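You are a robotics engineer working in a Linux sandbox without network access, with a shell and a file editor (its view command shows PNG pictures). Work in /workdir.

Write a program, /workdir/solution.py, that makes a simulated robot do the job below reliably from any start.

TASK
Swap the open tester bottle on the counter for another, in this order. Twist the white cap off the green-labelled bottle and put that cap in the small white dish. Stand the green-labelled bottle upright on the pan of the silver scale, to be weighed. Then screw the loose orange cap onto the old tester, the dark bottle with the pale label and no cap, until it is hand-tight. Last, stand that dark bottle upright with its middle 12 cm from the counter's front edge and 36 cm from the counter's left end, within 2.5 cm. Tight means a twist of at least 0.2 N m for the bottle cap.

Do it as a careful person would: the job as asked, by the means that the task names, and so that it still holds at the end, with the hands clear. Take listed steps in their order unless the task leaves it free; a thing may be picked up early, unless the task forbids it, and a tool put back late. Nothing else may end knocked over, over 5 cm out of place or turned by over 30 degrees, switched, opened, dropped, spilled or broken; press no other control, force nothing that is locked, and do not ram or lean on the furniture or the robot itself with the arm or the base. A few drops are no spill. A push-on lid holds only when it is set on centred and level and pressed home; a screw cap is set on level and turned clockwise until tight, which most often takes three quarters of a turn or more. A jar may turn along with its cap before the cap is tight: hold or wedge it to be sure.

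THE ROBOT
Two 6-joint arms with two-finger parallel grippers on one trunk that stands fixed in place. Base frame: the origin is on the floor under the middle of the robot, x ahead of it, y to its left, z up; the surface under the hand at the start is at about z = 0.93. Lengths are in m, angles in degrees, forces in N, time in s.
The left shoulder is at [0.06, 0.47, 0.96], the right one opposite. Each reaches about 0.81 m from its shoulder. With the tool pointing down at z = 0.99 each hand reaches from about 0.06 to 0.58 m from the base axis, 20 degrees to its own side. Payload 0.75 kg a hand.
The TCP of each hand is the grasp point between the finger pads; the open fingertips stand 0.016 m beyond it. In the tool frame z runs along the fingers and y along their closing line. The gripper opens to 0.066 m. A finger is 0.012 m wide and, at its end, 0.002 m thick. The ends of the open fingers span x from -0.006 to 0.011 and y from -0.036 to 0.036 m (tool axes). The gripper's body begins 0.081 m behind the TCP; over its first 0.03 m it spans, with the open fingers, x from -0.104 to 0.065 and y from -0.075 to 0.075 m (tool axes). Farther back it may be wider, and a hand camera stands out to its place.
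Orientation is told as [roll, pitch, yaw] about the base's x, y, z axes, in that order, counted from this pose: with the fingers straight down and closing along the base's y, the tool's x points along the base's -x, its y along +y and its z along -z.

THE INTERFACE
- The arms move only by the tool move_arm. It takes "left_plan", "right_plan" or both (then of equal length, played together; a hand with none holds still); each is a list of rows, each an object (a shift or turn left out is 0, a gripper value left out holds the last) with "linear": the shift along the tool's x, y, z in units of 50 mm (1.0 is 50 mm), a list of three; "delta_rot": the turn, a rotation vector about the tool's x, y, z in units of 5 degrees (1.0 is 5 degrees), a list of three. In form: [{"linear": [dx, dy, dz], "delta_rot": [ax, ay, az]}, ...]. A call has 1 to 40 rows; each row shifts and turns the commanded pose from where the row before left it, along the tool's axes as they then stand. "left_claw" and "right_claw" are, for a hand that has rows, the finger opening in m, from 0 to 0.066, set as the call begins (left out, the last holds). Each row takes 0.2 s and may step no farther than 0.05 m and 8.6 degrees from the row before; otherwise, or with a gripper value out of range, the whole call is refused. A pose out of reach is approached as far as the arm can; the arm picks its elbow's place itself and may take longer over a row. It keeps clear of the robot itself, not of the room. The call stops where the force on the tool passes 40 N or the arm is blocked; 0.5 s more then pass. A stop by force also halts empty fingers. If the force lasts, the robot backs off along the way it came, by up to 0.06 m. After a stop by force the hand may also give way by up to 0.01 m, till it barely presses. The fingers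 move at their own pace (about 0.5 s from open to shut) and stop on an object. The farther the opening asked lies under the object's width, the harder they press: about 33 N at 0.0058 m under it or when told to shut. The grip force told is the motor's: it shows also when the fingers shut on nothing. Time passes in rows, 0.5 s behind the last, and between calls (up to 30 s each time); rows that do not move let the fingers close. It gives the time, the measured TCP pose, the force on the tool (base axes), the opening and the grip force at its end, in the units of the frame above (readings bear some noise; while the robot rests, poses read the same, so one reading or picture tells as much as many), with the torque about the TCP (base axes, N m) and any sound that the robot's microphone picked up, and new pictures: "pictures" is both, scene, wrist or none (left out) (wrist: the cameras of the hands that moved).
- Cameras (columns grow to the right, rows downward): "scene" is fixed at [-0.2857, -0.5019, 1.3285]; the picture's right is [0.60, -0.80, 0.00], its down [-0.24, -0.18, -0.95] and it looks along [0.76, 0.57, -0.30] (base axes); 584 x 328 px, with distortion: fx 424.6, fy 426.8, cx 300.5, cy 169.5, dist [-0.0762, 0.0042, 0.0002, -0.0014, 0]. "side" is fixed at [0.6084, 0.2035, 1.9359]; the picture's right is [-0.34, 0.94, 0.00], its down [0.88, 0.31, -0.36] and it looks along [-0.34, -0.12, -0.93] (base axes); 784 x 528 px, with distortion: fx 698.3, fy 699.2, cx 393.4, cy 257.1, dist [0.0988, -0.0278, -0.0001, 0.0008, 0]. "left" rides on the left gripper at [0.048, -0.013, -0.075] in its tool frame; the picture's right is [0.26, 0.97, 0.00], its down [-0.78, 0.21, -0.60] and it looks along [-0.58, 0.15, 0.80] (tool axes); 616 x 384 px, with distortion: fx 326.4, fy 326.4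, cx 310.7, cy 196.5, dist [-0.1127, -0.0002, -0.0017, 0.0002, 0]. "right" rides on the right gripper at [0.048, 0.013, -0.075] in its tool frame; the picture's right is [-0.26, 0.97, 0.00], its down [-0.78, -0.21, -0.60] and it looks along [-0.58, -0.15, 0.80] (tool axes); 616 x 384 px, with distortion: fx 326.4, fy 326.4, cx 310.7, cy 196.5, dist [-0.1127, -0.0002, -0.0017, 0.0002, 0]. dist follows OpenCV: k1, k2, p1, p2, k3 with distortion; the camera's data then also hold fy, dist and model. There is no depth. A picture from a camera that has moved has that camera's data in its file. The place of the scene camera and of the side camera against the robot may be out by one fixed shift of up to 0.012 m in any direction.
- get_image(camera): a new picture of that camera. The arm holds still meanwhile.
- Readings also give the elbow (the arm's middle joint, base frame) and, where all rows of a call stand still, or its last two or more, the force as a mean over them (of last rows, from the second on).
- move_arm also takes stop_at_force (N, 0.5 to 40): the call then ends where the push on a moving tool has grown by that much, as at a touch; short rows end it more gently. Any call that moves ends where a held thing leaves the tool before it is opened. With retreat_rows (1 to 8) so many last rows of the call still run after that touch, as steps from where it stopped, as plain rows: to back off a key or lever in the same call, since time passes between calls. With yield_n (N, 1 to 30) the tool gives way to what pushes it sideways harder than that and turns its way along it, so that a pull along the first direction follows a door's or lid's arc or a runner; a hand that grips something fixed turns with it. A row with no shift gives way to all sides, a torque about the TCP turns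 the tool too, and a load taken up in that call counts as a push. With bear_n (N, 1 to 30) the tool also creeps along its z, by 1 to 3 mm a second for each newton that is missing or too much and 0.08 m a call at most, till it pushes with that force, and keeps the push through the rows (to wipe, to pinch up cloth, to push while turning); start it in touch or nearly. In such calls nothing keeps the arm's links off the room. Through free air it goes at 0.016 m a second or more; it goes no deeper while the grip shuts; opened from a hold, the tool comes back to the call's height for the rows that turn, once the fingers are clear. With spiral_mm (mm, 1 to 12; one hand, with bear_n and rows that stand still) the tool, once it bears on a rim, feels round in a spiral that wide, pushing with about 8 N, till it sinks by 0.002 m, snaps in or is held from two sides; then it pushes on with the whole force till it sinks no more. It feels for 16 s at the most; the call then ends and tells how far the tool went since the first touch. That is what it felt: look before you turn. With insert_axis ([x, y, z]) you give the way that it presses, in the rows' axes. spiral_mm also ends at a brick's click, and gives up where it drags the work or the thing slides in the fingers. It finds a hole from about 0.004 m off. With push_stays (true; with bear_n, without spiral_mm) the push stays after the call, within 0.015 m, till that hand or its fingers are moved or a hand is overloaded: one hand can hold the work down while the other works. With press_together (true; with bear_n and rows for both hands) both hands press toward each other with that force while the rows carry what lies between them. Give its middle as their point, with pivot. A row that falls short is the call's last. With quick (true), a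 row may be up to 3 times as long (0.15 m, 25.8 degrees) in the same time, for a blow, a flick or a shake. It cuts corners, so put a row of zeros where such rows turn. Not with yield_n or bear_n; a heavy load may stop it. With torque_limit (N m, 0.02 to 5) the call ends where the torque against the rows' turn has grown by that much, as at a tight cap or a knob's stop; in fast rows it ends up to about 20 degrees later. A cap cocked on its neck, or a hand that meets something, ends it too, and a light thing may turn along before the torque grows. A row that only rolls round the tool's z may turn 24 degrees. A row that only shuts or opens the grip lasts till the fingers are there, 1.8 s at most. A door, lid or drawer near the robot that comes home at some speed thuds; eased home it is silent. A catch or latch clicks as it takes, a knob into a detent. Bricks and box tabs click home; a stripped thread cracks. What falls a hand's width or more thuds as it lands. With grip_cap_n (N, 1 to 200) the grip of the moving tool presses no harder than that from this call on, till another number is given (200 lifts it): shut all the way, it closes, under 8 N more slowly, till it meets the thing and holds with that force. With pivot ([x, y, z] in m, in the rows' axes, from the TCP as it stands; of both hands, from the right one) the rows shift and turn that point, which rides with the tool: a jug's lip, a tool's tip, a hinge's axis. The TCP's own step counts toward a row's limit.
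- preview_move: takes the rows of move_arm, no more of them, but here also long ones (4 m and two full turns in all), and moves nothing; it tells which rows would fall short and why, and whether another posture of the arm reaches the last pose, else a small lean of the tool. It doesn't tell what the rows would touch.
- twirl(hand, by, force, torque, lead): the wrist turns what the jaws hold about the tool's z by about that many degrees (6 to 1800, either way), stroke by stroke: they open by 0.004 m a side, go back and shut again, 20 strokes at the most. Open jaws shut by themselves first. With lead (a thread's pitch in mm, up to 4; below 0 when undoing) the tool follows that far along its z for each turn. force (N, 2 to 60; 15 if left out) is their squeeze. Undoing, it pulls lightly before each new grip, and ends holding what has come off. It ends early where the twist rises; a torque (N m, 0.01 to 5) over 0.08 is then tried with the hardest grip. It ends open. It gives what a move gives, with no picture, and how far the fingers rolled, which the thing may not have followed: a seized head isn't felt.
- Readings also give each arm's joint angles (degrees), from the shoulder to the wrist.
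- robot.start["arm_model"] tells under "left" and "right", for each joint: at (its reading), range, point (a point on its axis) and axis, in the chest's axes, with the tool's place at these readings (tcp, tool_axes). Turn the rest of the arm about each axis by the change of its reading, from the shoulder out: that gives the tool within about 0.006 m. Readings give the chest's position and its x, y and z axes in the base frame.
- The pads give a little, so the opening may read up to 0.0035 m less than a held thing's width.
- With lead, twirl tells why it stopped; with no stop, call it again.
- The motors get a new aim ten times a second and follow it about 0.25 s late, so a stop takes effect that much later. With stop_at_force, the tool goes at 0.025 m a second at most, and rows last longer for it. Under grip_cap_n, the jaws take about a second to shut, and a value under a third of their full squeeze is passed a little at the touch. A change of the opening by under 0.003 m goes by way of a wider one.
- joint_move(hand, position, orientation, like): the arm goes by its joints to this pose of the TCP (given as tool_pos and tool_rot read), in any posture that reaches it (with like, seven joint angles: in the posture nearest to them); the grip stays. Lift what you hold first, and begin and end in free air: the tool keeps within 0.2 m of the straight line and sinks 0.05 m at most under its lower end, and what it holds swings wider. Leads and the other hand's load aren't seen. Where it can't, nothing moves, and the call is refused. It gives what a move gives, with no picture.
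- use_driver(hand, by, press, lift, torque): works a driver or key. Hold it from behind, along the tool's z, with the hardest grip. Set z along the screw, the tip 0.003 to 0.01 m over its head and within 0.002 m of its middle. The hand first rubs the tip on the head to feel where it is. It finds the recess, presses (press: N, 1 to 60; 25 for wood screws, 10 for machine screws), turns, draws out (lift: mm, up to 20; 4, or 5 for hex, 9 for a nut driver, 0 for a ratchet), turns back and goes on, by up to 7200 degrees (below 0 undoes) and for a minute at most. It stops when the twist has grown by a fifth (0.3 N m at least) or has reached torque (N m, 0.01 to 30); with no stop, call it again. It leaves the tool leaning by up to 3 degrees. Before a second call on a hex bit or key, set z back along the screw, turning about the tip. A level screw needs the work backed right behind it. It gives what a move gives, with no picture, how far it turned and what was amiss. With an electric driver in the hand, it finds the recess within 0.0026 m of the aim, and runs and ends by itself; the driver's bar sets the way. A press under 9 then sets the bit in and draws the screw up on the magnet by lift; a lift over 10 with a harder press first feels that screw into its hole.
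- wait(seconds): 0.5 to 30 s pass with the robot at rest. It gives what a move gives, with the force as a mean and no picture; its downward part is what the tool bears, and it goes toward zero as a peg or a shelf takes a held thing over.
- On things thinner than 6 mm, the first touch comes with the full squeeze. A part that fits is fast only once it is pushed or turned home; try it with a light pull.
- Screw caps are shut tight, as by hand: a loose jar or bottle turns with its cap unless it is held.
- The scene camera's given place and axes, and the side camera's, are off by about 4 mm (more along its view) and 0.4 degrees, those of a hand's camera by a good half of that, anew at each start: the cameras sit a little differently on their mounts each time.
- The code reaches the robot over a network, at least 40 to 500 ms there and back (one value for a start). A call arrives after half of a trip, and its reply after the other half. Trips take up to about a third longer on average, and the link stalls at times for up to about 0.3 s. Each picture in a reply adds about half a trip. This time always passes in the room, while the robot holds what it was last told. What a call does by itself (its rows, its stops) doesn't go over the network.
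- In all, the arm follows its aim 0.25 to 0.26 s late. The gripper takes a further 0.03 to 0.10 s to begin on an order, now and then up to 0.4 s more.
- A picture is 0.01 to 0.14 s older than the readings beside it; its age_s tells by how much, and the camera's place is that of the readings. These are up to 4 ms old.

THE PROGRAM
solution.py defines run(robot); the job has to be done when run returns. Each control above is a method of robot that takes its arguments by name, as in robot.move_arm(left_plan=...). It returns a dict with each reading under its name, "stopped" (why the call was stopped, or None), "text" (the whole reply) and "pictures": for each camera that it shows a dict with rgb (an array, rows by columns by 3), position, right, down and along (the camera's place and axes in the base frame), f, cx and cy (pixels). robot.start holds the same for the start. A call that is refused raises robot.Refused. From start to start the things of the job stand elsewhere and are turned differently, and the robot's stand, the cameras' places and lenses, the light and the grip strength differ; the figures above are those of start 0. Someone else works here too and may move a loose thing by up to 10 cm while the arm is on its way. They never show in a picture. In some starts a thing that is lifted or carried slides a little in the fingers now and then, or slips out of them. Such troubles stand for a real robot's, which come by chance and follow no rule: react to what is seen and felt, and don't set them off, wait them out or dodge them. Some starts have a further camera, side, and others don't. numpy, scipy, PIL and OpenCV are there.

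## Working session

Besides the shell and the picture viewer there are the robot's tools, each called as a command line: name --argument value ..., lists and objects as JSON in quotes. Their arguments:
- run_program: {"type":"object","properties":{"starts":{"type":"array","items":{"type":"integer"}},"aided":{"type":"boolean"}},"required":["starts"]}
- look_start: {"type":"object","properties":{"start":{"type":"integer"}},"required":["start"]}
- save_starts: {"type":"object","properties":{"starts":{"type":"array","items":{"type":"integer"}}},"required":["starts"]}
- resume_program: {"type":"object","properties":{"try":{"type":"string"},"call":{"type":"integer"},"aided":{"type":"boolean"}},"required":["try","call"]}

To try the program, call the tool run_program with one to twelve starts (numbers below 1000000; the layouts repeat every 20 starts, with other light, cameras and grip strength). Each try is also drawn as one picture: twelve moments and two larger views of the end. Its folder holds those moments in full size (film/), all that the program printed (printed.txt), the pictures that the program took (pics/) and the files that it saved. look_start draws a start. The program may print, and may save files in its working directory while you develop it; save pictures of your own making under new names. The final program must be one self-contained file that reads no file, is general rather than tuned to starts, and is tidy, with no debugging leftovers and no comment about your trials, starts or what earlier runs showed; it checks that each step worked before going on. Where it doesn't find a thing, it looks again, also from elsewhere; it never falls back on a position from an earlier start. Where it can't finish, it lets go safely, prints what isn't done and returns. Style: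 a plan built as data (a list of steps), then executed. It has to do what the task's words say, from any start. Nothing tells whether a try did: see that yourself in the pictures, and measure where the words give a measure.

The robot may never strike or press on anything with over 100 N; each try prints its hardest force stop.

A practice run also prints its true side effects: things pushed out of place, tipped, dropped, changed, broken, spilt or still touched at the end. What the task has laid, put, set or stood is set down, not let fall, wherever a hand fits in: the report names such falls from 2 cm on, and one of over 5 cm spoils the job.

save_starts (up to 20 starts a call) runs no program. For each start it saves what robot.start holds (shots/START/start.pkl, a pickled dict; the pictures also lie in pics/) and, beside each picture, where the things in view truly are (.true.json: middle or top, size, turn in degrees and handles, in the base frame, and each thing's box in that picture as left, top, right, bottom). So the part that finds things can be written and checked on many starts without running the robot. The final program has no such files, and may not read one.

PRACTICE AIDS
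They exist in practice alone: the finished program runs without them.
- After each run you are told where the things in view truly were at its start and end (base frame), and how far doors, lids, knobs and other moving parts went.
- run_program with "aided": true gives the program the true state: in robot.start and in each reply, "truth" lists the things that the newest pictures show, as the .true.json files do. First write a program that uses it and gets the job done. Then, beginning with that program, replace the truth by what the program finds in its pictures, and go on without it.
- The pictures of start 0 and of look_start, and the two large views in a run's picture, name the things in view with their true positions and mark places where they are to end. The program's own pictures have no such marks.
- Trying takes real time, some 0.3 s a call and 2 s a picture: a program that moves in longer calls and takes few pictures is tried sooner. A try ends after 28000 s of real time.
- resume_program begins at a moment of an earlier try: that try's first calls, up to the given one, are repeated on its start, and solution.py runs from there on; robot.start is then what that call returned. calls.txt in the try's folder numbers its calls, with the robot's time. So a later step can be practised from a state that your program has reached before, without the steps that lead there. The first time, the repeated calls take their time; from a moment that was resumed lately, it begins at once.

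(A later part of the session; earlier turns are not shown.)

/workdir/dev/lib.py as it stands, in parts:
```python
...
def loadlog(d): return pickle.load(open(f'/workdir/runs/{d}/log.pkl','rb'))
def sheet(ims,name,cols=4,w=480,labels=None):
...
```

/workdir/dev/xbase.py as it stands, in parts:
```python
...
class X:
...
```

View /workdir/v/a.png

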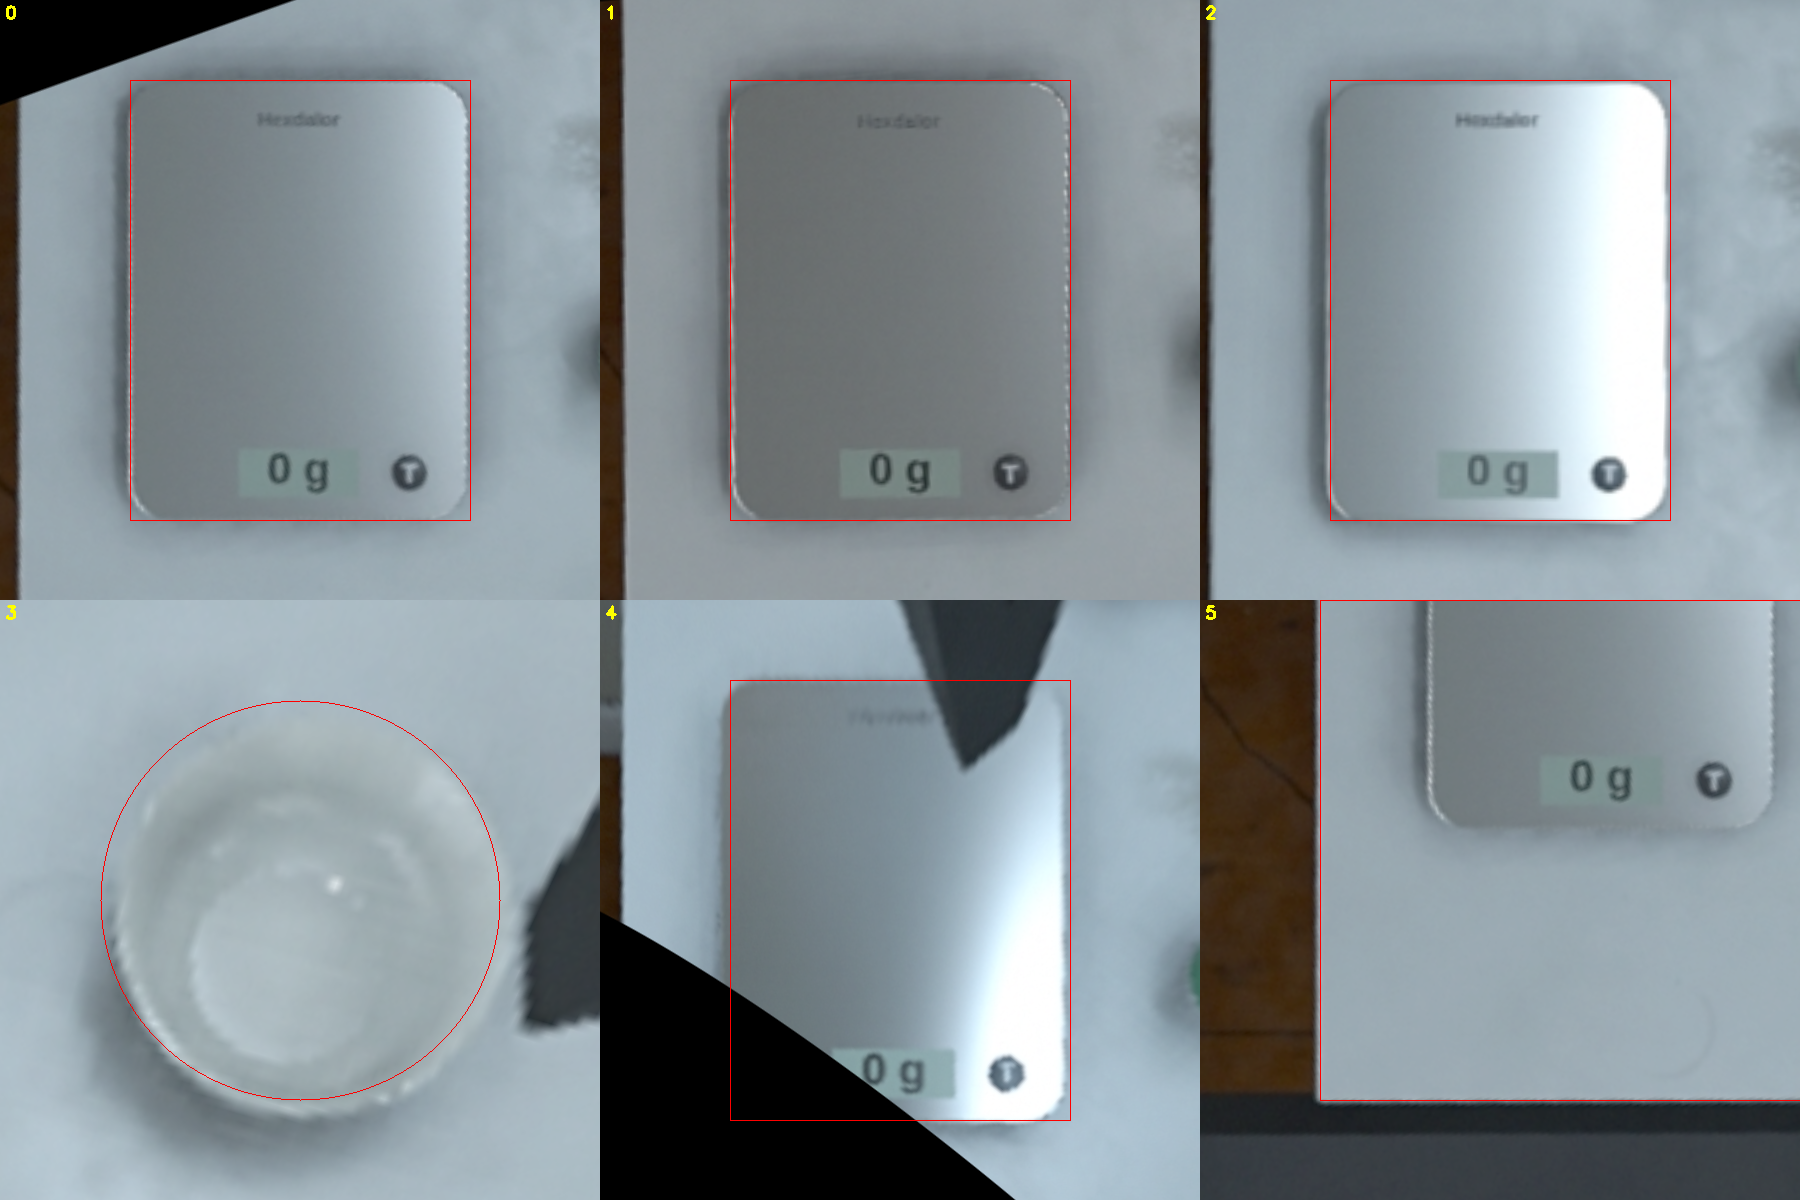

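View /workdir/v/b.png

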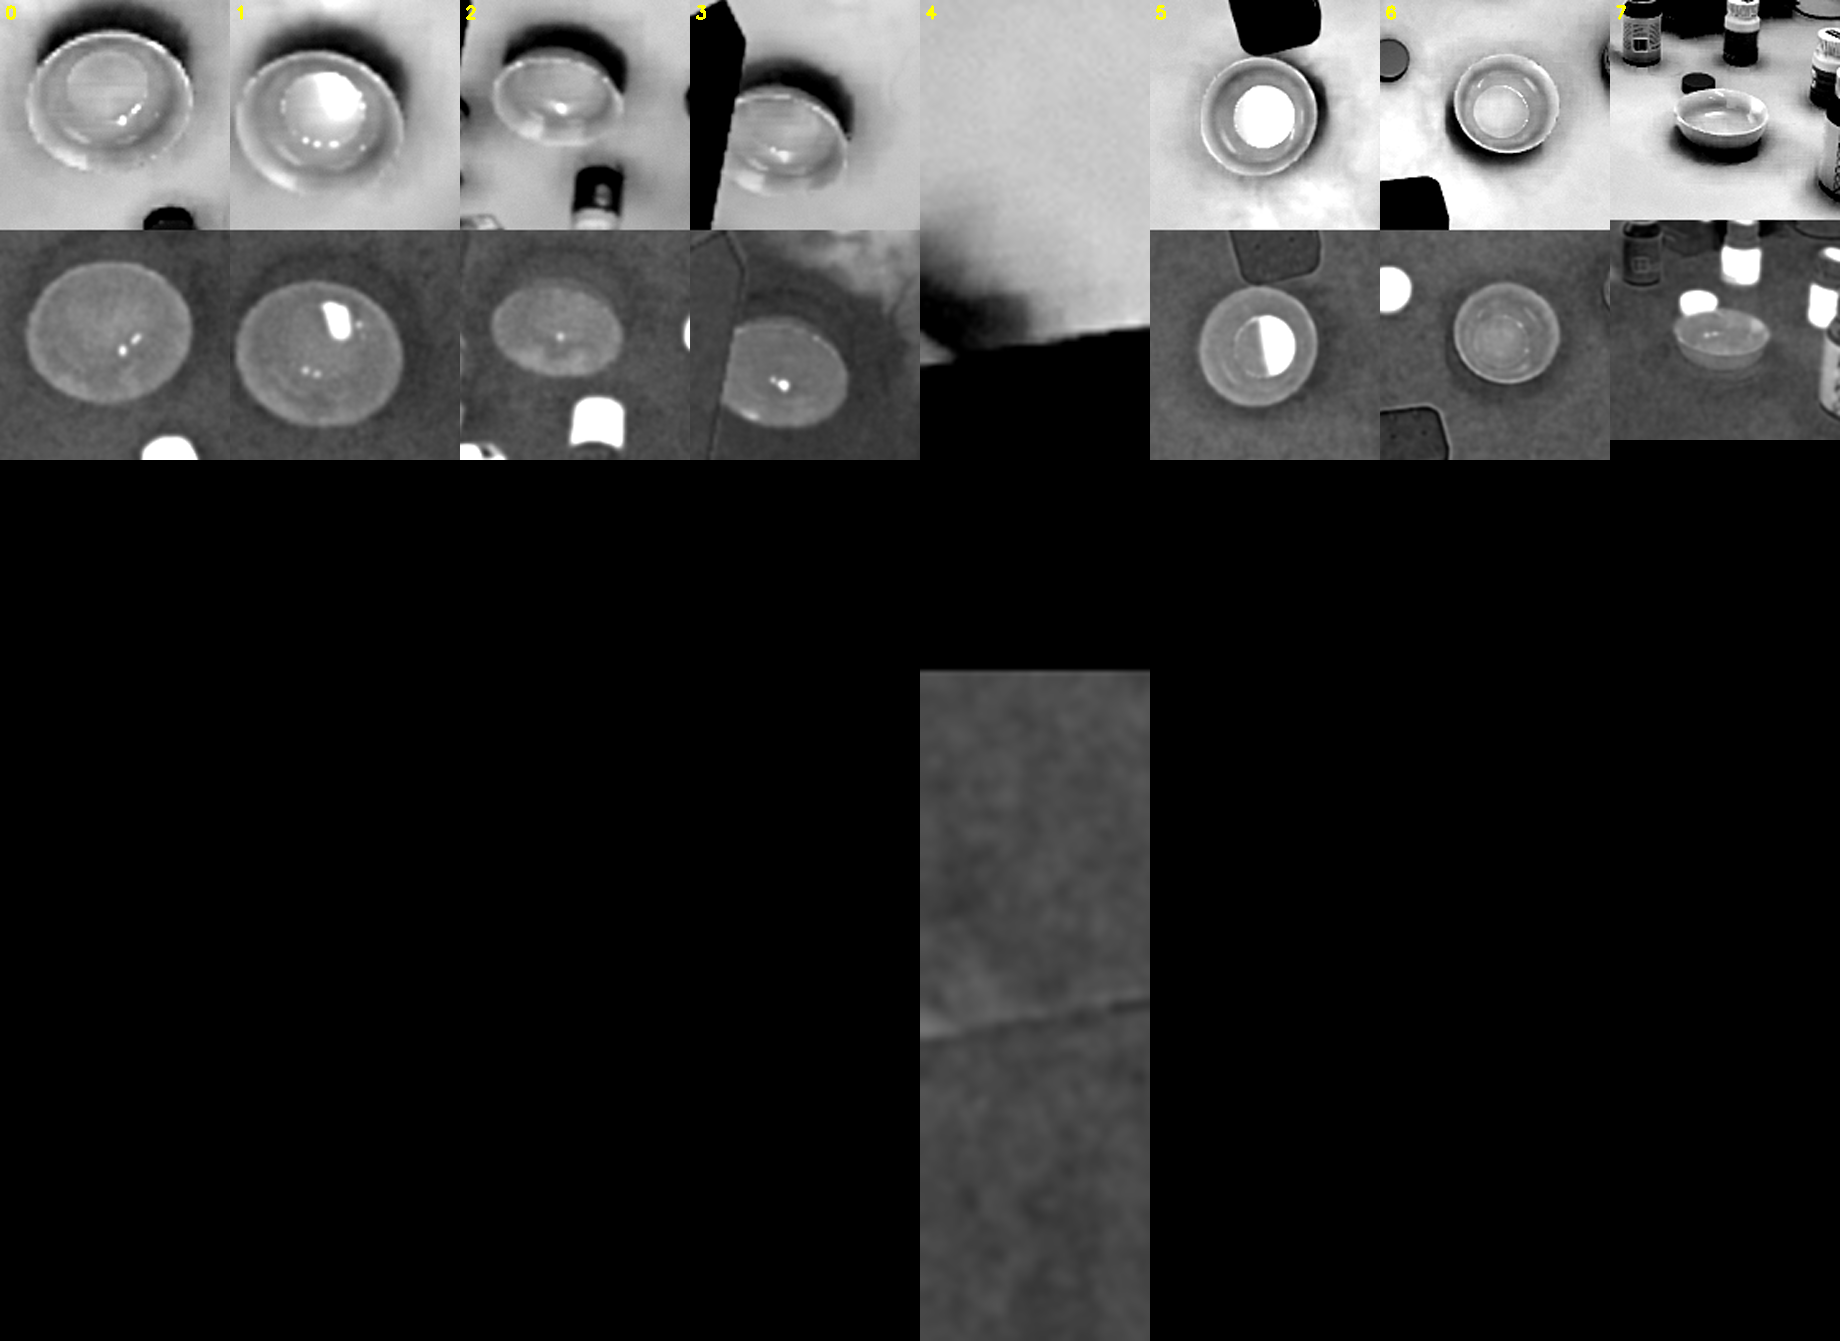

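```bash
cd /workdir; mkdir -p src; cat > src/a_head.py <<'EOF'
"""Swap the tester bottle: uncap and weigh the green bottle, cap the dark one and stand it in its place.

One hand holds a bottle from the side while the other turns its cap from above. The arms' readings are
off by some degrees, so the outlines of the things, of the counter and of the fingers are fitted to
every picture, and one least-squares estimate gives both their places and the arms' true poses.
Lengths are in m and angles in radians, unless a name or a call says degrees.
"""
from dataclasses import dataclass, field

import cv2
import numpy as np
from scipy.spatial.transform import Rotation

COUNTER_Z = 0.93
GOAL_FROM_FRONT, GOAL_FROM_LEFT = 0.12, 0.36
DEG = np.pi / 180
EX, EY, EZ = np.eye(3)
TOOL_DOWN = np.diag([-1.0, 1.0, -1.0])


class Trouble(Exception):
    """A step did not work out."""


def turn(vector):
    return cv2.Rodrigues(np.asarray(vector, float))[0]


def turn_of(matrix):
    return Rotation.from_matrix(matrix).as_rotvec()


def norm(vector):
    return np.linalg.norm(vector, axis=-1)


def unit(vector):
    return vector / np.maximum(norm(vector), 1e-12)[..., None]


def squared_up(matrix):
    u, _, v = np.linalg.svd(matrix)
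    return u @ v


def bearing(vector):
    return np.arctan2(vector[1], vector[0])


def level(angle):
    """The level unit vector(s) at that bearing."""
    return np.stack([np.cos(angle), np.sin(angle), np.zeros_like(angle)], -1)


def wrapped(angle):
    return (angle + np.pi) % (2 * np.pi) - np.pi


def apart(a, b):
    """The level distance between two points."""
    return norm((np.asarray(a) - b)[..., :2])
EOF
cat > src/b_shapes.py <<'EOF'


# ---------------------------------------------------------------- what the things look like

LIGHT, GREEN, WARM = range(3)  # picture channels: brightness, green less red, red less blue
EDGE = np.dtype([("at", float, 3), ("along", float, 3), ("out", float, 3), ("channel", int),
                 ("step", float), ("signed", bool), ("tag", int)])


def edge_points(at, along, out, channel, step, signed=True):
    """Outline points. Going the way of `out`, the channel changes by about `step`."""
    points = np.zeros(len(at), EDGE)
    points["at"], points["along"], points["out"] = at, along, out
    points["channel"], points["step"], points["signed"] = channel, step, signed
    return points


def straight(a, b, out, channel, step, count, signed=True):
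    a, b = np.array(a, float), np.array(b, float)
    return edge_points(np.linspace(a, b, count), unit(b - a), out, channel, step, signed)


def arc(middle, radius, angles, out, channel, step, signed=True):
    radial = level(angles)
    return edge_points(middle + radius * radial, level(angles + np.pi / 2), radial if out is None else out,
                       channel, step, signed)


@dataclass
class Shape:
    """A body of revolution about its z axis, with its foot at the origin.

    profile: (z, radius) of the body.
    rings: (kind, z, radius, channel, step). A "band" runs round the wall and is seen on the near side,
        a "rim" is seen whole from above, and of a "back" only the far side shows.
    walls: (z from, z to, radius, channel, step) of silhouettes.
    marks: outline points that do not depend on the view.
    noise: how well the outline is known, in pixels.
    """
    profile: list = field(default_factory=list)
    rings: list = field(default_factory=list)
    walls: list = field(default_factory=list)
    marks: list = field(default_factory=list)
    noise: float = 1.2

    @property
    def height(self):
        return self.profile[-1][0]

    @property
    def radius(self):
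        return max(r for _, r in self.profile)

    def topped(self, other, z):
        """This shape with another one on it at that height."""
        return Shape([p for p in self.profile if p[0] < z] + [(z + a, r) for a, r in other.profile],
                     self.rings + [(k, z + a, *rest) for k, a, *rest in other.rings],
                     self.walls + [(z + a, z + b, *rest) for a, b, *rest in other.walls])

    def holds(self, points, margin=0.0006):
        if not self.profile:
            return np.zeros(points.shape[:-1], bool)
        zs, radii = np.transpose(self.profile)
        z = points[..., 2]
        return (z > margin) & (z < zs[-1] - margin) & (norm(points[..., :2]) < np.interp(z, zs, radii) - margin)

    def outline(self, eye):
        """The outline seen from `eye`, both in the shape's own axes."""
        facing, distance = bearing(eye), norm(eye[:2])
        parts = list(self.marks)
        for kind, z, radius, channel, step in self.rings:
            half = np.arccos(min(radius / distance, 1))
            if kind == "band" and half > 0.3:
                parts.append(arc(z * EZ, radius, facing + np.linspace(-0.85, 0.85, 14) * half, EZ, channel, step))
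            elif kind != "band" and eye[2] - z > 0.15 * distance:
                span = 0.96 * np.pi if kind == "rim" else 0.93 * (np.pi - half)
                angles = facing + np.pi + np.linspace(-span, span, 24 if kind == "rim" else 18)
                parts.append(arc(z * EZ, radius, angles, None, channel, step))
            else:
                parts.append(np.zeros(0, EDGE))
        for low, high, radius, channel, step in self.walls:
            if distance > 1.15 * radius:
                sides = level(facing + np.array([-1, 1]) * np.arccos(radius / distance))
                count = 2 + int((high - low) / 0.005)
                parts.append(np.concatenate([straight(radius * s + low * EZ, radius * s + high * EZ, s, channel, step, count)
                                             for s in sides]))
        for i, part in enumerate(parts):
            part["tag"] = i
        return np.concatenate(parts or [np.zeros(0, EDGE)])


def rectangle(middle, half_x, half_y, channel, step, count, signed=True, part=0.8):
    sides = [(EX * half_x, EY * half_y), (-EX * half_x, EY * half_y), (EY * half_y, EX * half_x), (-EY * half_y, EX * half_x)]
    return [straight(middle + out - part * along, middle + out + part * along, unit(out), channel, step, count, signed)
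            for out, along in sides]


WHITE_CAP = Shape([(0, 0.0205), (0.018, 0.0205)], [("rim", 0.018, 0.020, LIGHT, -0.08)])
GREEN_BODY = Shape([(0, 0.024), (0.003, 0.026), (0.060, 0.026), (0.068, 0.017), (0.088, 0.017)],
                   [("band", 0.003, 0.026, GREEN, 0.13), ("band", 0.054, 0.026, GREEN, -0.15)],
                   [(0.006, 0.051, 0.026, GREEN, -0.12)])
WHITE_CAP_Z = 0.074
GREEN_CAPPED = GREEN_BODY.topped(WHITE_CAP, WHITE_CAP_Z)

ORANGE_CAP = Shape([(0, 0.0205), (0.013, 0.0205)],
                   [("band", 0, 0.0205, WARM, 0.3), ("back", 0.013, 0.0205, WARM, -0.45)],
                   [(0.003, 0.010, 0.0205, WARM, -0.3)])
DARK_BODY = Shape([(0, 0.024), (0.003, 0.0255), (0.072, 0.0255), (0.083, 0.017), (0.097, 0.017)],
                  [("band", 0.004, 0.0255, LIGHT, 0.3), ("band", 0.065, 0.0255, LIGHT, -0.45)],
                  [(0.067, 0.072, 0.0255, LIGHT, 0.4), (0.008, 0.061, 0.0255, GREEN, -0.035)])
DARK_OPEN = Shape(DARK_BODY.profile,
                  DARK_BODY.rings + [("band", 0.084, 0.019, LIGHT, 0.35), ("band", 0.086, 0.019, LIGHT, -0.35),
                                     ("band", 0.097, 0.017, LIGHT, 0.45), ("back", 0.097, 0.017, LIGHT, -0.2)],
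                  DARK_BODY.walls)
ORANGE_CAP_Z = 0.086
DARK_CAPPED = DARK_BODY.topped(ORANGE_CAP, ORANGE_CAP_Z)

DISH = Shape([(0, 0.028), (0.012, 0.040), (0.034, 0.049)], [("rim", 0.034, 0.049, WARM, -0.04)], noise=3)
DISH_FLOOR = 0.010

SCALE_TOP, SCALE_HALF, PAN_MIDDLE = 0.018, np.array([0.110, 0.085]), np.array([0.018, 0, 0.018])
TARE_AT = np.array([-0.086, -0.055, 0.020])
TARE_RING = np.linspace(0, 2 * np.pi, 14, endpoint=False)
TARE_KEY = Shape(marks=[arc(TARE_AT * EZ, 0.009, TARE_RING, None, LIGHT, 0.3)])
SCALE = Shape(marks=[arc(TARE_AT, 0.009, TARE_RING, None, LIGHT, 0.3),
                     *rectangle(np.array([-0.0865, 0, SCALE_TOP]), 0.012, 0.030, GREEN, -0.06, 4),
                     *rectangle(SCALE_TOP * EZ, *(SCALE_HALF - 0.001), LIGHT, 0.12, 10, signed=False)], noise=2.5)

# The counter's origin is its front left corner; its top lies ahead and to the right of that.
FRONT_EDGE = straight((0, -0.01, 0), (0, -0.9, 0), -EX, LIGHT, -0.4, 60)
LEFT_EDGE = straight((0.01, 0, 0), (0.5, 0, 0), EY, LIGHT, -0.4, 40)


class Counter(Shape):
    def outline(self, eye):
        """An edge counts only where its face, which would pass for it, is turned away."""
        return np.concatenate([FRONT_EDGE[:0]] + [FRONT_EDGE] * int(eye[0] > -0.02) + [LEFT_EDGE] * int(eye[1] < 0.02))


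class Fingers(Shape):
    """Both fingers at an opening, in the tool's axes."""
    Z = [-0.085, -0.066, -0.058, -0.045, 0.0155]
    BACK = [-0.025, -0.025, -0.028, -0.023, -0.001]
    FRONT = [0.022, 0.026, 0.033, 0.023, 0.0085]
    INNER = [0.006, 0.006, 0.005, 0.004, 0.0]
    OUTER = [0.030, 0.028, 0.027, 0.027, 0.002]

    def __init__(self, opening):
        super().__init__()
        self.half = opening / 2
        for side in (-1, 1):
            def at(x, y, z):
                return x, side * (y + self.half), z
            self.marks += [straight(at(-0.00235, 0.00014, 0.012), at(-0.01954, 0.00488, -0.035), -EX, LIGHT, 0.5, 12),
                           straight(at(0.00918, 0.00358, 0.012), at(0.01402, 0.01370, -0.012), side * EY, LIGHT, 0.5, 8),
                           straight(at(0.0, -0.00015, 0.01544), at(0.006, -0.00015, 0.01544), EZ, LIGHT, 0.5, 4)]

    def holds(self, points, margin=0.0006):
        x, y, z = points[..., 0], abs(points[..., 1]) - self.half, points[..., 2]
        back, front, inner, outer = (np.interp(z, self.Z, v) for v in (self.BACK, self.FRONT, self.INNER, self.OUTER))
        return ((z > self.Z[0]) & (z < self.Z[-1] - margin) & (x > back + margin) & (x < front - margin)
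                & (y > inner + margin) & (y < outer - margin))
EOF
cat > src/c_est.py <<'EOF'


# ---------------------------------------------------------------- the joint estimate

class Belief:
    """A Gaussian belief about all unknowns: the arms' and cameras' errors and the places of things."""

    def __init__(self):
        self.x, self.mean, self.weight = np.zeros(0), np.zeros(0), np.zeros((0, 0))

    def add(self, spreads):
        """New unknowns around zero; gives their indices."""
        old, count = len(self.x), len(spreads)
        self.x, self.mean = np.r_[self.x, np.zeros(count)], np.r_[self.mean, np.zeros(count)]
        self.weight = np.pad(self.weight, (0, count))
        self.weight[old:, old:] = np.diag(np.maximum(spreads, 1e-6) ** -2.0)
        return np.arange(old, old + count)

    def fit(self, sightings, tolerance, keep=False):
        """Robust Gauss-Newton steps; with `keep` the sightings become part of the belief."""
        for _ in range(4):
            weight, pull = self.weight.copy(), self.weight @ (self.mean - self.x)
            for sighting in sightings:
                misses, slopes, index = sighting.linearised()
                trust = sighting.strength / sighting.shape.noise ** 2 / (1 + (misses / tolerance) ** 2)
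                np.add.at(weight, np.ix_(index, index), slopes.T @ (slopes * trust[:, None]))
                np.add.at(pull, index, -slopes.T @ (misses * trust))
            self.x = self.x + np.linalg.solve(weight, pull)
        if keep:
            self.mean, self.weight = self.x.copy(), weight


class Frame:
    """A pose within a parent frame (or the base frame), with six unknowns: a small turn and a shift."""

    def __init__(self, belief, axes, origin, index, parent=None):
        self.belief, self.axes, self.origin, self.index, self.parent = belief, axes, np.array(origin, float), index, parent

    def within(self, parent):
        return Frame(self.belief, self.axes, self.origin, self.index, parent)

    def local(self):
        x = self.belief.x[self.index]
        return turn(x[:3]) @ self.axes, self.origin + x[3:]

    def pose(self):
        return self.chain()[:2]

    def chain(self):
        """Axes, origin, the unknowns it depends on, and the twist about the base's origin for each."""
        outer, start, index, twists = self.parent.chain() if self.parent else (np.eye(3), 0, [], np.zeros((0, 6)))
        axes, origin = self.local()
        origin = start + outer @ origin
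        own = np.block([[outer.T, np.cross(origin, outer.T)], [np.zeros((3, 3)), outer.T]])
        return outer @ axes, origin, np.r_[index, self.index].astype(int), np.vstack([twists, own])


class HandFrame:
    """The true pose of a hand at one moment: its joints' readings, the arm's errors and a little play."""

    def __init__(self, arm):
        self.arm, self.joints, self.opening = arm, arm.joints, arm.opening
        self.play = arm.belief.add(JOINT_PLAY)
        self.index = np.r_[arm.errors, self.play]
        self.basis = np.hstack([arm.error_basis(self.joints), np.eye(6)])

    def pose(self):
        return self.chain()[:2]

    def chain(self):
        axes, origin, spins, pivots = self.arm.forward(self.joints + self.basis @ self.arm.belief.x[self.index])
        return axes, origin, self.index, self.basis.T @ np.hstack([spins, np.cross(pivots, spins)])


def sample(image, pixels):
    pixels = pixels.astype(np.float32)
    return cv2.remap(image, pixels[..., 0], pixels[..., 1], cv2.INTER_LINEAR)


class Picture:
    """One picture with its camera's frame, and the search for outlines in it."""

    def __init__(self, shot, frame):
        self.frame, self.rgb = frame, shot["rgb"]
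        self.focal = np.array([shot["f"], shot.get("fy", shot["f"])])
        self.centre = np.array([shot["cx"], shot["cy"]])
        self.bend = np.array(shot.get("dist", np.zeros(5)), float)
        colours = self.rgb.astype(np.float32)
        light = colours.mean(2)
        colours /= np.maximum(np.median(colours[light >= np.percentile(light, 75)], 0), 1)
        red, green, blue = np.moveaxis(colours, 2, 0)
        self.channels = [colours.mean(2), green - red, red - blue]
        self.slopes = {blur: [self.slope(c, blur) for c in self.channels] for blur in (0.8, 1.8)}
        self.clear = np.pad(np.ones(np.array(light.shape) - 6, np.float32), 3)
        self.solids = []

    @staticmethod
    def slope(channel, blur):
        """The gradient, scaled so that a sharp step gives about its height."""
        smooth = cv2.GaussianBlur(channel, (0, 0), blur)
        gain = 2.5 * np.hypot(blur, 1.0) / 8
        return np.dstack([cv2.Sobel(smooth, cv2.CV_32F, 1, 0), cv2.Sobel(smooth, cv2.CV_32F, 0, 1)]) * np.float32(gain)

    def pixels(self, seen):
        """Where points, given in the camera's axes, show; those out of view go far outside."""
        depth = np.maximum(seen[..., 2], 1e-3)
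        x, y = seen[..., 0] / depth, seen[..., 1] / depth
        k1, k2, p1, p2, k3 = self.bend
        r2 = x * x + y * y
        gain = 1 + r2 * (k1 + r2 * (k2 + r2 * k3))
        bent = np.stack([x * gain + 2 * p1 * x * y + p2 * (r2 + 2 * x * x),
                         y * gain + p1 * (r2 + 2 * y * y) + 2 * p2 * x * y], -1)
        return np.where(r2[..., None] < 2.4, bent * self.focal + self.centre, -1e4)

    def relative(self, pose):
        """A pose in the camera's axes."""
        axes, origin = self.frame.pose()
        return axes.T @ pose[0], (pose[1] - origin) @ axes

    def mask(self, shape, pose):
        """Leave out the part of the picture that this solid, close to the lens, covers."""
        axes, origin = self.relative(pose)
        height, width = self.clear.shape
        grid = np.mgrid[2:height:4, 2:width:4][::-1].transpose(1, 2, 0).astype(float)
        lens = np.array([[self.focal[0], 0, self.centre[0]], [0, self.focal[1], self.centre[1]], [0, 0, 1]])
        flat = cv2.undistortPoints(grid.reshape(-1, 1, 2), lens, self.bend).reshape(grid.shape)
        rays = np.dstack([flat, np.ones(grid.shape[:2])])
        covered = np.zeros(grid.shape[:2], bool)
        for depth in np.arange(0.015, 0.115, 0.002):
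            covered |= shape.holds((rays * depth - origin) @ axes, -0.0008)
        covered = cv2.resize(covered.astype(np.uint8), (width, height), interpolation=cv2.INTER_NEAREST)
        self.clear = self.clear * (1 - cv2.dilate(covered, np.ones((5, 5), np.uint8)))

    def outline(self, shape, pose, own=None):
        """The outline points of a shape at that pose which no solid hides."""
        axes, origin = pose
        eye = self.frame.pose()[1]
        points = shape.outline((eye - origin) @ axes)
        at = points["at"] @ axes.T + origin
        steps = np.minimum(np.r_[0.002:0.02:0.002, 0.02:0.22:0.006], norm(eye - at)[:, None])
        rays = at[:, None] + unit(eye - at)[:, None] * steps[..., None]
        shown = np.ones(len(at), bool)
        for solid, (turned, base) in [(shape, pose)] + [(s, p) for name, s, p in self.solids if name != own]:
            shown &= ~solid.holds((rays - base) @ turned).any(1)
        return points[shown]

    def place(self, points, pose):
        """Camera coordinates, pixels and outward normals of outline points."""
        axes, origin = self.relative(pose)
        seen = points["at"] @ axes.T + origin
        pixels = self.pixels(seen)
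        along = unit(self.pixels(seen + 1e-4 * points["along"] @ axes.T) - pixels)
        normals = along[:, ::-1] * [-1, 1]
        outward = self.pixels(seen + 1e-4 * points["out"] @ axes.T) - pixels
        return seen, pixels, normals * np.sign((outward * normals).sum(1))[:, None]

    def response(self, points, pixels, normals, blur):
        """How well each pixel (one row a point) looks like that point's edge; 1 is as expected."""
        slope = np.zeros(pixels.shape, np.float32)
        for channel in set(points["channel"]):
            rows = points["channel"] == channel
            slope[rows] = sample(self.slopes[blur][channel], pixels[rows])
        across = (slope[..., 0] * normals[:, :1] + slope[..., 1] * normals[:, 1:]) * np.sign(points["step"])[:, None]
        along = slope[..., 0] * normals[:, 1:] - slope[..., 1] * normals[:, :1]
        return np.where(points["signed"][:, None], across, abs(across)) / abs(points["step"])[:, None], \
            abs(along) / abs(points["step"])[:, None]

    def scores(self, points, pose, shifts, masked=True):
        """How well the outline fits at each of these shifts (base axes)."""
        seen, _, normals = self.place(points, pose)
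        pixels = self.pixels(seen[:, None] + (shifts @ self.frame.pose()[0])[None])
        across, along = self.response(points, pixels, normals, 1.8)
        clear = sample(self.clear, pixels) if masked else np.ones(across.shape)
        return (np.clip(across - along, 0, 1) * clear).sum(0) / (clear.sum(0) + 0.35 * (1 - clear).sum(0) + 3)

    def search(self, shape, pose, reach, own=None):
        """The best places for a shape within a level reach (x, y) of a pose, as (score, pose)."""
        axes, middle = pose
        eye = self.frame.pose()[1]
        counts = np.ceil(np.asarray(reach) / 0.03).astype(int)
        half = reach / counts
        found = []
        for cell in np.ndindex(*counts):
            origin = middle + np.r_[(2 * np.array(cell) + 1 - counts) * half, 0]
            pixel = self.pixels(self.relative((axes, origin))[1])
            if (abs(pixel - self.centre) > self.centre + 0.09 * self.focal / norm(origin - eye)).any():
                continue
            points = self.outline(shape, (axes, origin), own)
            if len(points) < 10:
                continue
            points = points[::1 + len(points) // 60]
            step = max(2.5 * norm(origin - eye) / self.focal[0], 0.0008)
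            x, y = np.meshgrid(*(np.linspace(-h, h, 2 + int(2 * h / step)) for h in half))
            shifts = np.c_[x.ravel(), y.ravel(), np.zeros(x.size)]
            scores = self.scores(points, (axes, origin), shifts)
            found.append((scores.max(), (axes, origin + shifts[scores.argmax()])))
        return sorted(found, key=lambda f: -f[0])


class Sighting:
    """A shape's outline points matched to edges in one picture."""

    def __init__(self, picture, shape, name, frame=None, masked=True):
        self.picture, self.shape, self.name, self.frame, self.masked = picture, shape, name, frame, masked
        self.quality, self.count = 0.0, 0

    def match(self, reach, pose=None):
        """Find each point's edge within `reach` pixels of where the pose puts it."""
        picture, pose = self.picture, pose or self.frame.pose()
        points = picture.outline(self.shape, pose, self.name)
        _, pixels, normals = picture.place(points, pose)
        shown = (pixels > 3).all(1) & (pixels < np.array(picture.clear.shape[::-1]) - 4).all(1)
        if self.masked and shown.any():
            shown &= sample(picture.clear, pixels[None])[0] > 0.9
        points, pixels, normals = points[shown], pixels[shown], normals[shown]
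        self.points, self.edges, self.normals, self.strength = points, pixels, normals, np.zeros(len(points))
        self.quality, self.count, self.shown = 0.0, 0, len(points)
        if not len(points):
            return self
        offsets = np.arange(-reach - 0.5, reach + 0.6, 0.5)
        across, along = picture.response(points, pixels[:, None] + normals[:, None] * offsets[:, None], normals, 0.8)
        before, here, after = across[:, :-2], across[:, 1:-1], across[:, 2:]
        peaks = np.where((here >= before) & (here > after) & (here > 1.2 * along[:, 1:-1]), np.minimum(here, 1), 0)
        best = np.arange(len(points)), (peaks * np.exp(-0.5 * (offsets[1:-1] / reach) ** 2)).argmax(1)
        bow = np.minimum(before[best] - 2 * here[best] + after[best], -1e-6)
        offset = offsets[1:-1][best[1]] + np.clip(0.25 * (before[best] - after[best]) / bow, -0.25, 0.25)
        self.edges = pixels + normals * offset[:, None]
        self.strength = np.where(peaks[best] > 0.3, peaks[best], 0)
        close = self.strength * (abs(offset) < 1.6)
        self.count, self.quality = int((close > 0).sum()), close.sum() / (len(points) + 4)
        return self

    def slopes(self, pose):
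        """Each point's miss in pixels, and how it changes with a twist about the base's origin."""
        axes, origin = self.picture.frame.pose()
        at = self.points["at"] @ pose[0].T + pose[1]
        seen = (at - origin) @ axes
        pixels = self.picture.pixels(seen)
        change = (self.picture.pixels(seen[:, None] + 1e-5 * axes) - pixels[:, None]) / 1e-5
        gradient = (change * self.normals[:, None]).sum(2)
        return ((pixels - self.edges) * self.normals).sum(1), np.hstack([np.cross(at, gradient), gradient])

    def linearised(self):
        axes, origin, index, twists = self.frame.chain()
        _, _, camera_index, camera_twists = self.picture.frame.chain()
        misses, slopes = self.slopes((axes, origin))
        return misses, slopes @ np.vstack([twists, -camera_twists]).T, np.r_[index, camera_index]

    def snap(self, pose, spreads, reaches=(5, 3, 2)):
        """Fit the pose to this picture alone, within these spreads of turn and shift; gives that pose."""
        axes, origin = pose
        moved = np.zeros(6)
        for reach in reaches:
            self.match(reach, (axes, origin))
            for _ in range(2):
                misses, slopes = self.slopes((axes, origin))
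                slopes[:, :3] -= np.cross(origin, slopes[:, 3:])
                trust = self.strength / (1 + (misses / (0.35 * reach)) ** 2)
                prior = np.maximum(spreads, 1e-6) ** -2.0
                step = np.linalg.solve(slopes.T @ (slopes * trust[:, None]) + np.diag(prior),
                                       -slopes.T @ (misses * trust) - prior * moved)
                axes, origin, moved = turn(step[:3]) @ axes, origin + step[3:], moved + step
        self.match(reaches[-1], (axes, origin))
        return axes, origin
EOF
cat > src/d_arm.py <<'EOF'


# ---------------------------------------------------------------- the arms

JOINTS = [0, 1, 3, 4, 5, 6]  # of the seven readings; the third is no real joint
JOINT_OFFSET = np.array([0.6, 0.8, 1.0, 2.0, 2.0, 3.0]) * DEG  # spreads of the readings' errors
JOINT_SAG = np.array([0.15, 0.3, 1.0, 1.0]) * DEG  # of the second to fifth joint, for each N m of weight
JOINT_PLAY = np.array([0.1, 0.15, 0.15, 0.3, 0.3, 0.4]) * DEG
# Friction leaves a joint behind its aim by about this much, moving up and down its scale.
LAG_UP = np.array([0.12, 0.0, 0.1, 0.15, 0.2, 0.3]) * DEG
LAG_DOWN = np.array([-0.12, -1.7, -0.6, -0.15, -0.2, -0.3]) * DEG
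STILL = {"linear": [0, 0, 0], "delta_rot": [0, 0, 0]}


def shot_pose(shot):
    return squared_up(np.array([shot["right"], shot["down"], shot["along"]], float).T), np.array(shot["position"], float)


def tool_pose(reply, name):
    axes = Rotation.from_euler("xyz", reply[name + "_tool_rot"], degrees=True).as_matrix() @ TOOL_DOWN
    return axes, np.array(reply[name + "_tool_pos"], float)


class Kinematics:
    """An arm's geometry, and its true pose as the readings and the belief give it."""

    def __init__(self, start, name, belief):
        model, chest = start["arm_model"][name], np.array(start["chest position"])
        self.name, self.belief = name, belief
        self.home = np.radians(model["at"])[JOINTS]
        self.limits = np.radians(model["range"])[JOINTS]
        self.pivots, self.spins = np.array(model["point"])[JOINTS] + chest, unit(np.array(model["axis"])[JOINTS])
        self.home_pose = squared_up(np.transpose(model["tool_axes"])), model["tcp"] + chest
        self.shoulder = self.pivots[1]
        self.hand_length = norm(self.home_pose[1] - self.pivots[4])
        self.span = norm(self.pivots[2] - self.shoulder) + norm(self.pivots[4] - self.pivots[2])
        self.errors = belief.add(np.r_[JOINT_OFFSET, JOINT_SAG])
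        self.joints, self.frame = self.home, None
        self.read(start)
        (axes, origin), (eye_axes, eye) = tool_pose(start, name), shot_pose(start["pictures"][name])
        self.camera = Frame(belief, axes.T @ eye_axes, (eye - origin) @ axes, belief.add([0.25 * DEG] * 3 + [0.0025] * 3))

    def read(self, reply):
        """Take in a reply's readings; the tool's position refines the rounded joint angles."""
        joints = np.radians(reply[self.name + "_joint angles"])[JOINTS]
        _, origin, spins, pivots = self.forward(joints)
        levers = np.cross(spins, origin - pivots)
        self.joints = joints + levers @ np.linalg.solve(levers.T @ levers + 0.03 * np.eye(3),
                                                        tool_pose(reply, self.name)[1] - origin)
        self.opening, self.grip = reply[self.name + "_gripper_width"], reply[self.name + "_gripper_force"]

    def forward(self, joints):
        """The tool's axes and origin at these joint angles, and each joint's axis and a point on it."""
        axes, shift, spins, pivots = np.eye(3), np.zeros(3), [], []
        for spin, pivot, angle in zip(self.spins, self.pivots, joints - self.home):
            spins.append(axes @ spin)
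            pivots.append(axes @ pivot + shift)
            axes = axes @ turn(spin * angle)
            shift = pivots[-1] - axes @ pivot
        return axes @ self.home_pose[0], axes @ self.home_pose[1] + shift, np.array(spins), np.array(pivots)

    def inverse(self, pose, joints):
        """The joint angles near those given that put the tool at this pose."""
        for _ in range(25):
            axes, origin, spins, pivots = self.forward(joints)
            miss = np.r_[0.1 * cv2.Rodrigues(pose[0] @ axes.T)[0].ravel(), pose[1] - origin]
            if norm(miss) < 5e-5:
                break
            slopes = np.hstack([0.1 * spins, np.cross(spins, origin - pivots)])
            joints = joints + np.clip(np.linalg.solve(slopes @ slopes.T + 2e-5 * np.eye(6), slopes @ miss), -0.4, 0.4)
        return joints

    def error_basis(self, joints):
        """How each of the arm's unknown errors bends each joint: fixed offsets, and sag under the links' weight."""
        axes, origin, spins, pivots = self.forward(joints)
        weights = [(8, (pivots[1] + pivots[2]) / 2, 1), (12, (pivots[2] + pivots[4]) / 2, 2), (7, origin - 0.1 * axes[:, 2], 4)]
        basis = np.eye(6, 10)
        for j in range(1, 5):
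            basis[j, 5 + j] = sum(np.cross(at - pivots[j], -load * EZ) @ spins[j] for load, at, last in weights if j <= last)
        return basis

    def hand(self):
        """The hand's frame now; it is the same frame for as long as the arm has not moved."""
        if self.frame is None or abs(self.frame.joints - self.joints).max() > 0.15 * DEG:
            self.frame = HandFrame(self)
        self.frame.opening = self.opening
        return self.frame

    def error(self, joints):
        """True less read joint angles; the play found in the last picture holds near that posture."""
        error = self.error_basis(joints) @ self.belief.x[self.errors]
        if self.frame is not None:
            error += self.belief.x[self.frame.play] * np.exp(-(norm((joints - self.frame.joints)[:5]) / (25 * DEG)) ** 2)
        return error

    def pose(self):
        return self.forward(self.joints + self.error(self.joints))[:2]
EOF
cat > dev/core.py <<'EOF'
import glob,sys,types
def build(parts=None):
    return ''.join(open(f).read() for f in sorted(glob.glob('/workdir/src/*.py')) if parts is None or f.split('/')[-1][0] in parts)
def mod(parts=None):
    src=build(parts); open('/workdir/dev/_m.py','w').write(src); sys.modules.pop('_m',None); sys.dont_write_bytecode=True
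    import _m; return _m
EOF
cat > dev/ba.py <<'EOF'
import sys;sys.path.insert(0,'/workdir/dev')
import core,lib,time
m=core.mod('abcd')
from _m import *
np.set_printoptions(precision=2,suppress=True,linewidth=170)
SAMPLE=Shape([(0,.0235),(.06,.0235),(.07,.0205),(.086,.0205)],[('band',.003,.0235,WARM,.3),('band',.05,.0235,WARM,-.3)],[(.006,.047,.0235,WARM,-.3)],noise=2)
def things(T,B):
    W={}
    for t in T:
        k={'spirulina bottle':GREEN_CAPPED,'lutein bottle':DARK_OPEN,'sample bottle':SAMPLE,'sample dish':DISH}.get(t['name'])
        if t['name']=='bottle cap' and t['centre'][2]<.94: k=ORANGE_CAP
        if k: W[t['name'][:8]+str(t['centre'][1])*(k is SAMPLE)]=(k,Frame(B,np.eye(3),np.r_[t['centre'][:2],.93],B.add([0,0,0]+[.002 if k is DISH else .0003]*2+[0])))
        if t['name']=='scale pan':
            c=np.array(t['top']); W['scale']=(SCALE,Frame(B,np.eye(3),[c[0]-.018,c[1],.93],B.add([0,0,0,.0003,.0003,0])))
            W['counter']=(Counter(),Frame(B,np.eye(3),[c[0]-.268,c[1]+.14,.93],B.add([0,0,0,.0003,.0003,0])))
    return W
def draw(p,S,z=2):
    im=cv2.resize(lib.gam(p.rgb,.7),None,fx=z,fy=z,interpolation=cv2.INTER_CUBIC)
    im[cv2.resize(p.clear,None,fx=z,fy=z)<.5,2]+=40
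    for s in S:
        if s.picture is not p or not len(s.points): continue
        for u,w in zip(p.place(s.points,s.frame.pose())[1],s.strength): cv2.circle(im,tuple(int(round(a*16)) for a in (u+.5)*z-.5),22,(255,0,0) if w else (255,255,0),-1,cv2.LINE_AA,4)
    return im
def process(d,verbose=True):
    L=lib.loadlog(d); st=L[0][2]; B=Belief(); W=things(st['truth'],B); A={h:Kinematics(st,h,B) for h in('left','right')}
    S=[];P=[]
    for i,(n,a,r) in enumerate(L):
        for h,shot in r['pictures'].items():
            if h not in A or h+'_tool_pos' not in r: continue
            arm=A[h]; arm.read(r); H=arm.hand(); p=Picture(shot,arm.camera.within(H)); p.i,p.h,p.H=i,h,H
            F=Fingers(arm.opening); f=Sighting(p,F,'f',H,masked=False)
            pose=H.pose(); g=np.mgrid[-3:4,-3:4,-3:4].reshape(3,-1).T*.0015
            sc=p.scores(p.outline(F,pose),pose,g,False); f.snap((pose[0],pose[1]+g[sc.argmax()]),[.004]*3+[.003]*3)
            ss=[f] if f.quality>.4 else []
            B.fit(S[-40:]+ss,2); p.mask(F,H.pose())
            p.solids=[(k,s,fr.pose()) for k,(s,fr) in W.items()]
            first=sum(q.h==h for q in P)<3
            for k,(s,fr) in W.items():
                o=Sighting(p,s,k,fr)
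                if k=='counter':
                    if first: continue
                    o.snap(fr.pose(),[.01]*3+[.005]*3,(8,4,2))
                else:
                    c=p.search(s,fr.pose(),np.array([.029,.029]) if first else np.array([.012,.012]),k)
                    if not c or c[0][0]<.25: continue
                    o.snap(c[0][1],[.04]*3+[.004]*3)
                if o.quality>.4 and o.count>14: ss.append(o)
            S+=ss; P.append(p); B.fit(S,4); B.fit(S,1.5)
    for rng in(3,2):
        for s in S: s.match(rng)
        B.fit(S,1)
    return B,A,W,S,P
if __name__=='__main__':
  stats={}
  for d in sys.argv[1:]:
    t=time.time(); B,A,W,S,P=process(d); print(d,time.time()-t)
    for h,a in A.items(): print(h,'off',B.x[a.errors]/DEG,'mount',B.x[a.camera.index[:3]]/DEG,B.x[a.camera.index[3:]]*1e3)
    for p in P:
        H=p.H; q=H.joints; t0=H.arm.forward(q+H.arm.error_basis(q)@B.x[H.arm.errors]); t1=H.pose()
        print(p.i,p.h[0],'play',B.x[H.play]/DEG,'mm',((t1[1]-t0[1])*1e3).round(1),' '.join(f'{s.name[:3]}{s.quality*10:.0f}' for s in S if s.picture is p))
    for s in S:
        if s.name=='f' or not len(s.points): continue
        mi,sl=s.slopes(s.frame.pose()); R=s.frame.pose()[0]; pt=s.points
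        for j in np.where(s.strength>0)[0]:
            stats.setdefault((s.name[:8],pt['tag'][j]),[]).append((mi[j],sl[j,3:]@unit(pt['at'][j]*[1,1,0]),sl[j,5],s.strength[j],pt['at'][j,2],norm(pt['at'][j,:2])))
    lib.sheet([draw(p,S) for p in P if p.i in(0,9,17,24,28,30)][:6],'a',2,900)
  for k in sorted(stats):
    a=np.array(stats[k]); w=a[:,3]/(1+a[:,0]**2); X=a[:,1:3]*1e-3
    x=np.linalg.solve(X.T@(X*w[:,None])+np.eye(2)*2,-X.T@(a[:,0]*w)); print(k,len(a),'z,r',a[0,4:]*1e3,'dr,dz mm',x,'rms',a[:,0].std().round(2),'str',a[:,3].mean().round(2))
EOF
python3 dev/ba.py 003_start5 003_start0
```

```text
003_start5 19.335886478424072
left off [-0.53  0.3   0.19  0.77  0.25  1.27 -0.09  0.1   0.02 -0.02] mount [-0.1  -0.03 -0.  ] [ 1.59  0.45 -2.41]
right off [-0.9  -0.7   0.31  1.95 -0.33 -4.64  0.03  0.03  0.05  0.48] mount [-0.03 -0.09 -0.01] [-3.71 -0.06  2.96]
0 r play [-0.01 -0.04 -0.03 -0.03  0.09  0.07] mm [-0.1 -0.4  0.4] f9 spi5 sam5 lut6 bot5
0 l play [0. 0. 0. 0. 0. 0.] mm [0. 0. 0.] f6
4 r play [-0.02 -0.03 -0.04  0.19  0.04  0.25] mm [-0.5  0.2  0.4] f8 spi5 sam5 sca8 lut6
5 r play [-0.03 -0.02 -0.04  0.14  0.03  0.36] mm [-0.2  0.2  0.4] f7 spi5 sca8 lut7
6 r play [ 0.   -0.01 -0.04 -0.03  0.02 -0.05] mm [ 0.1 -0.1  0.3] f8 spi5 sam4 sca7 lut6 bot5 sam5
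7 r play [-0.   -0.03  0.02  0.01 -0.07 -0.06] mm [0.1 0.1 0.1] f7 spi6 sca8 cou9 bot5 sam5
8 r play [-0.01 -0.01  0.02  0.17 -0.07  0.37] mm [-0.2  0.5  0. ] f7 spi5 sca8 cou8 lut7 bot5
9 r play [ 0.02 -0.06 -0.05  0.08  0.01  0.01] mm [-0.3  0.3  0.8] spi4 sca8 cou8 lut6 bot6 sam5
10 r play [ 0.03  0.12  0.04 -0.33 -0.08 -0.38] mm [ 0.8 -0.6 -1.1] f8 lut6 bot4 sam5
11 r play [ 0.01 -0.1  -0.05 -0.02  0.06  0.04] mm [-0.3 -0.2  1. ] f8 sam3 bot5 sam4
12 r play [-0.03 -0.01  0.02 -0.01  0.03 -0.05] mm [-0.  -0.3 -0. ] f8 spi5 sca9 cou9 bot5
13 r play [ 0.02  0.05  0.02 -0.27  0.   -0.35] mm [ 0.4 -0.6 -0.5] f8 lut6 bot4 sam5
14 r play [-0.01  0.03  0.03  0.09 -0.1  -0.01] mm [ 0.1  0.4 -0.4] f7 spi6 sca7 cou9 bot5
15 r play [0.03 0.03 0.06 0.28 0.09 0.11] mm [-1.3  0.4 -0.6] f7 spi5 sca7
16 r play [-0.02  0.03  0.04  0.11 -0.12 -0.08] mm [ 0.1  0.5 -0.4] f7 spi5 sca8 cou9 bot5
17 r play [-0.04 -0.12 -0.    0.13  0.15  0.17] mm [-0.7 -0.3  0.5] f5 spi6 sca7 cou8 lut6 bot4 sam4
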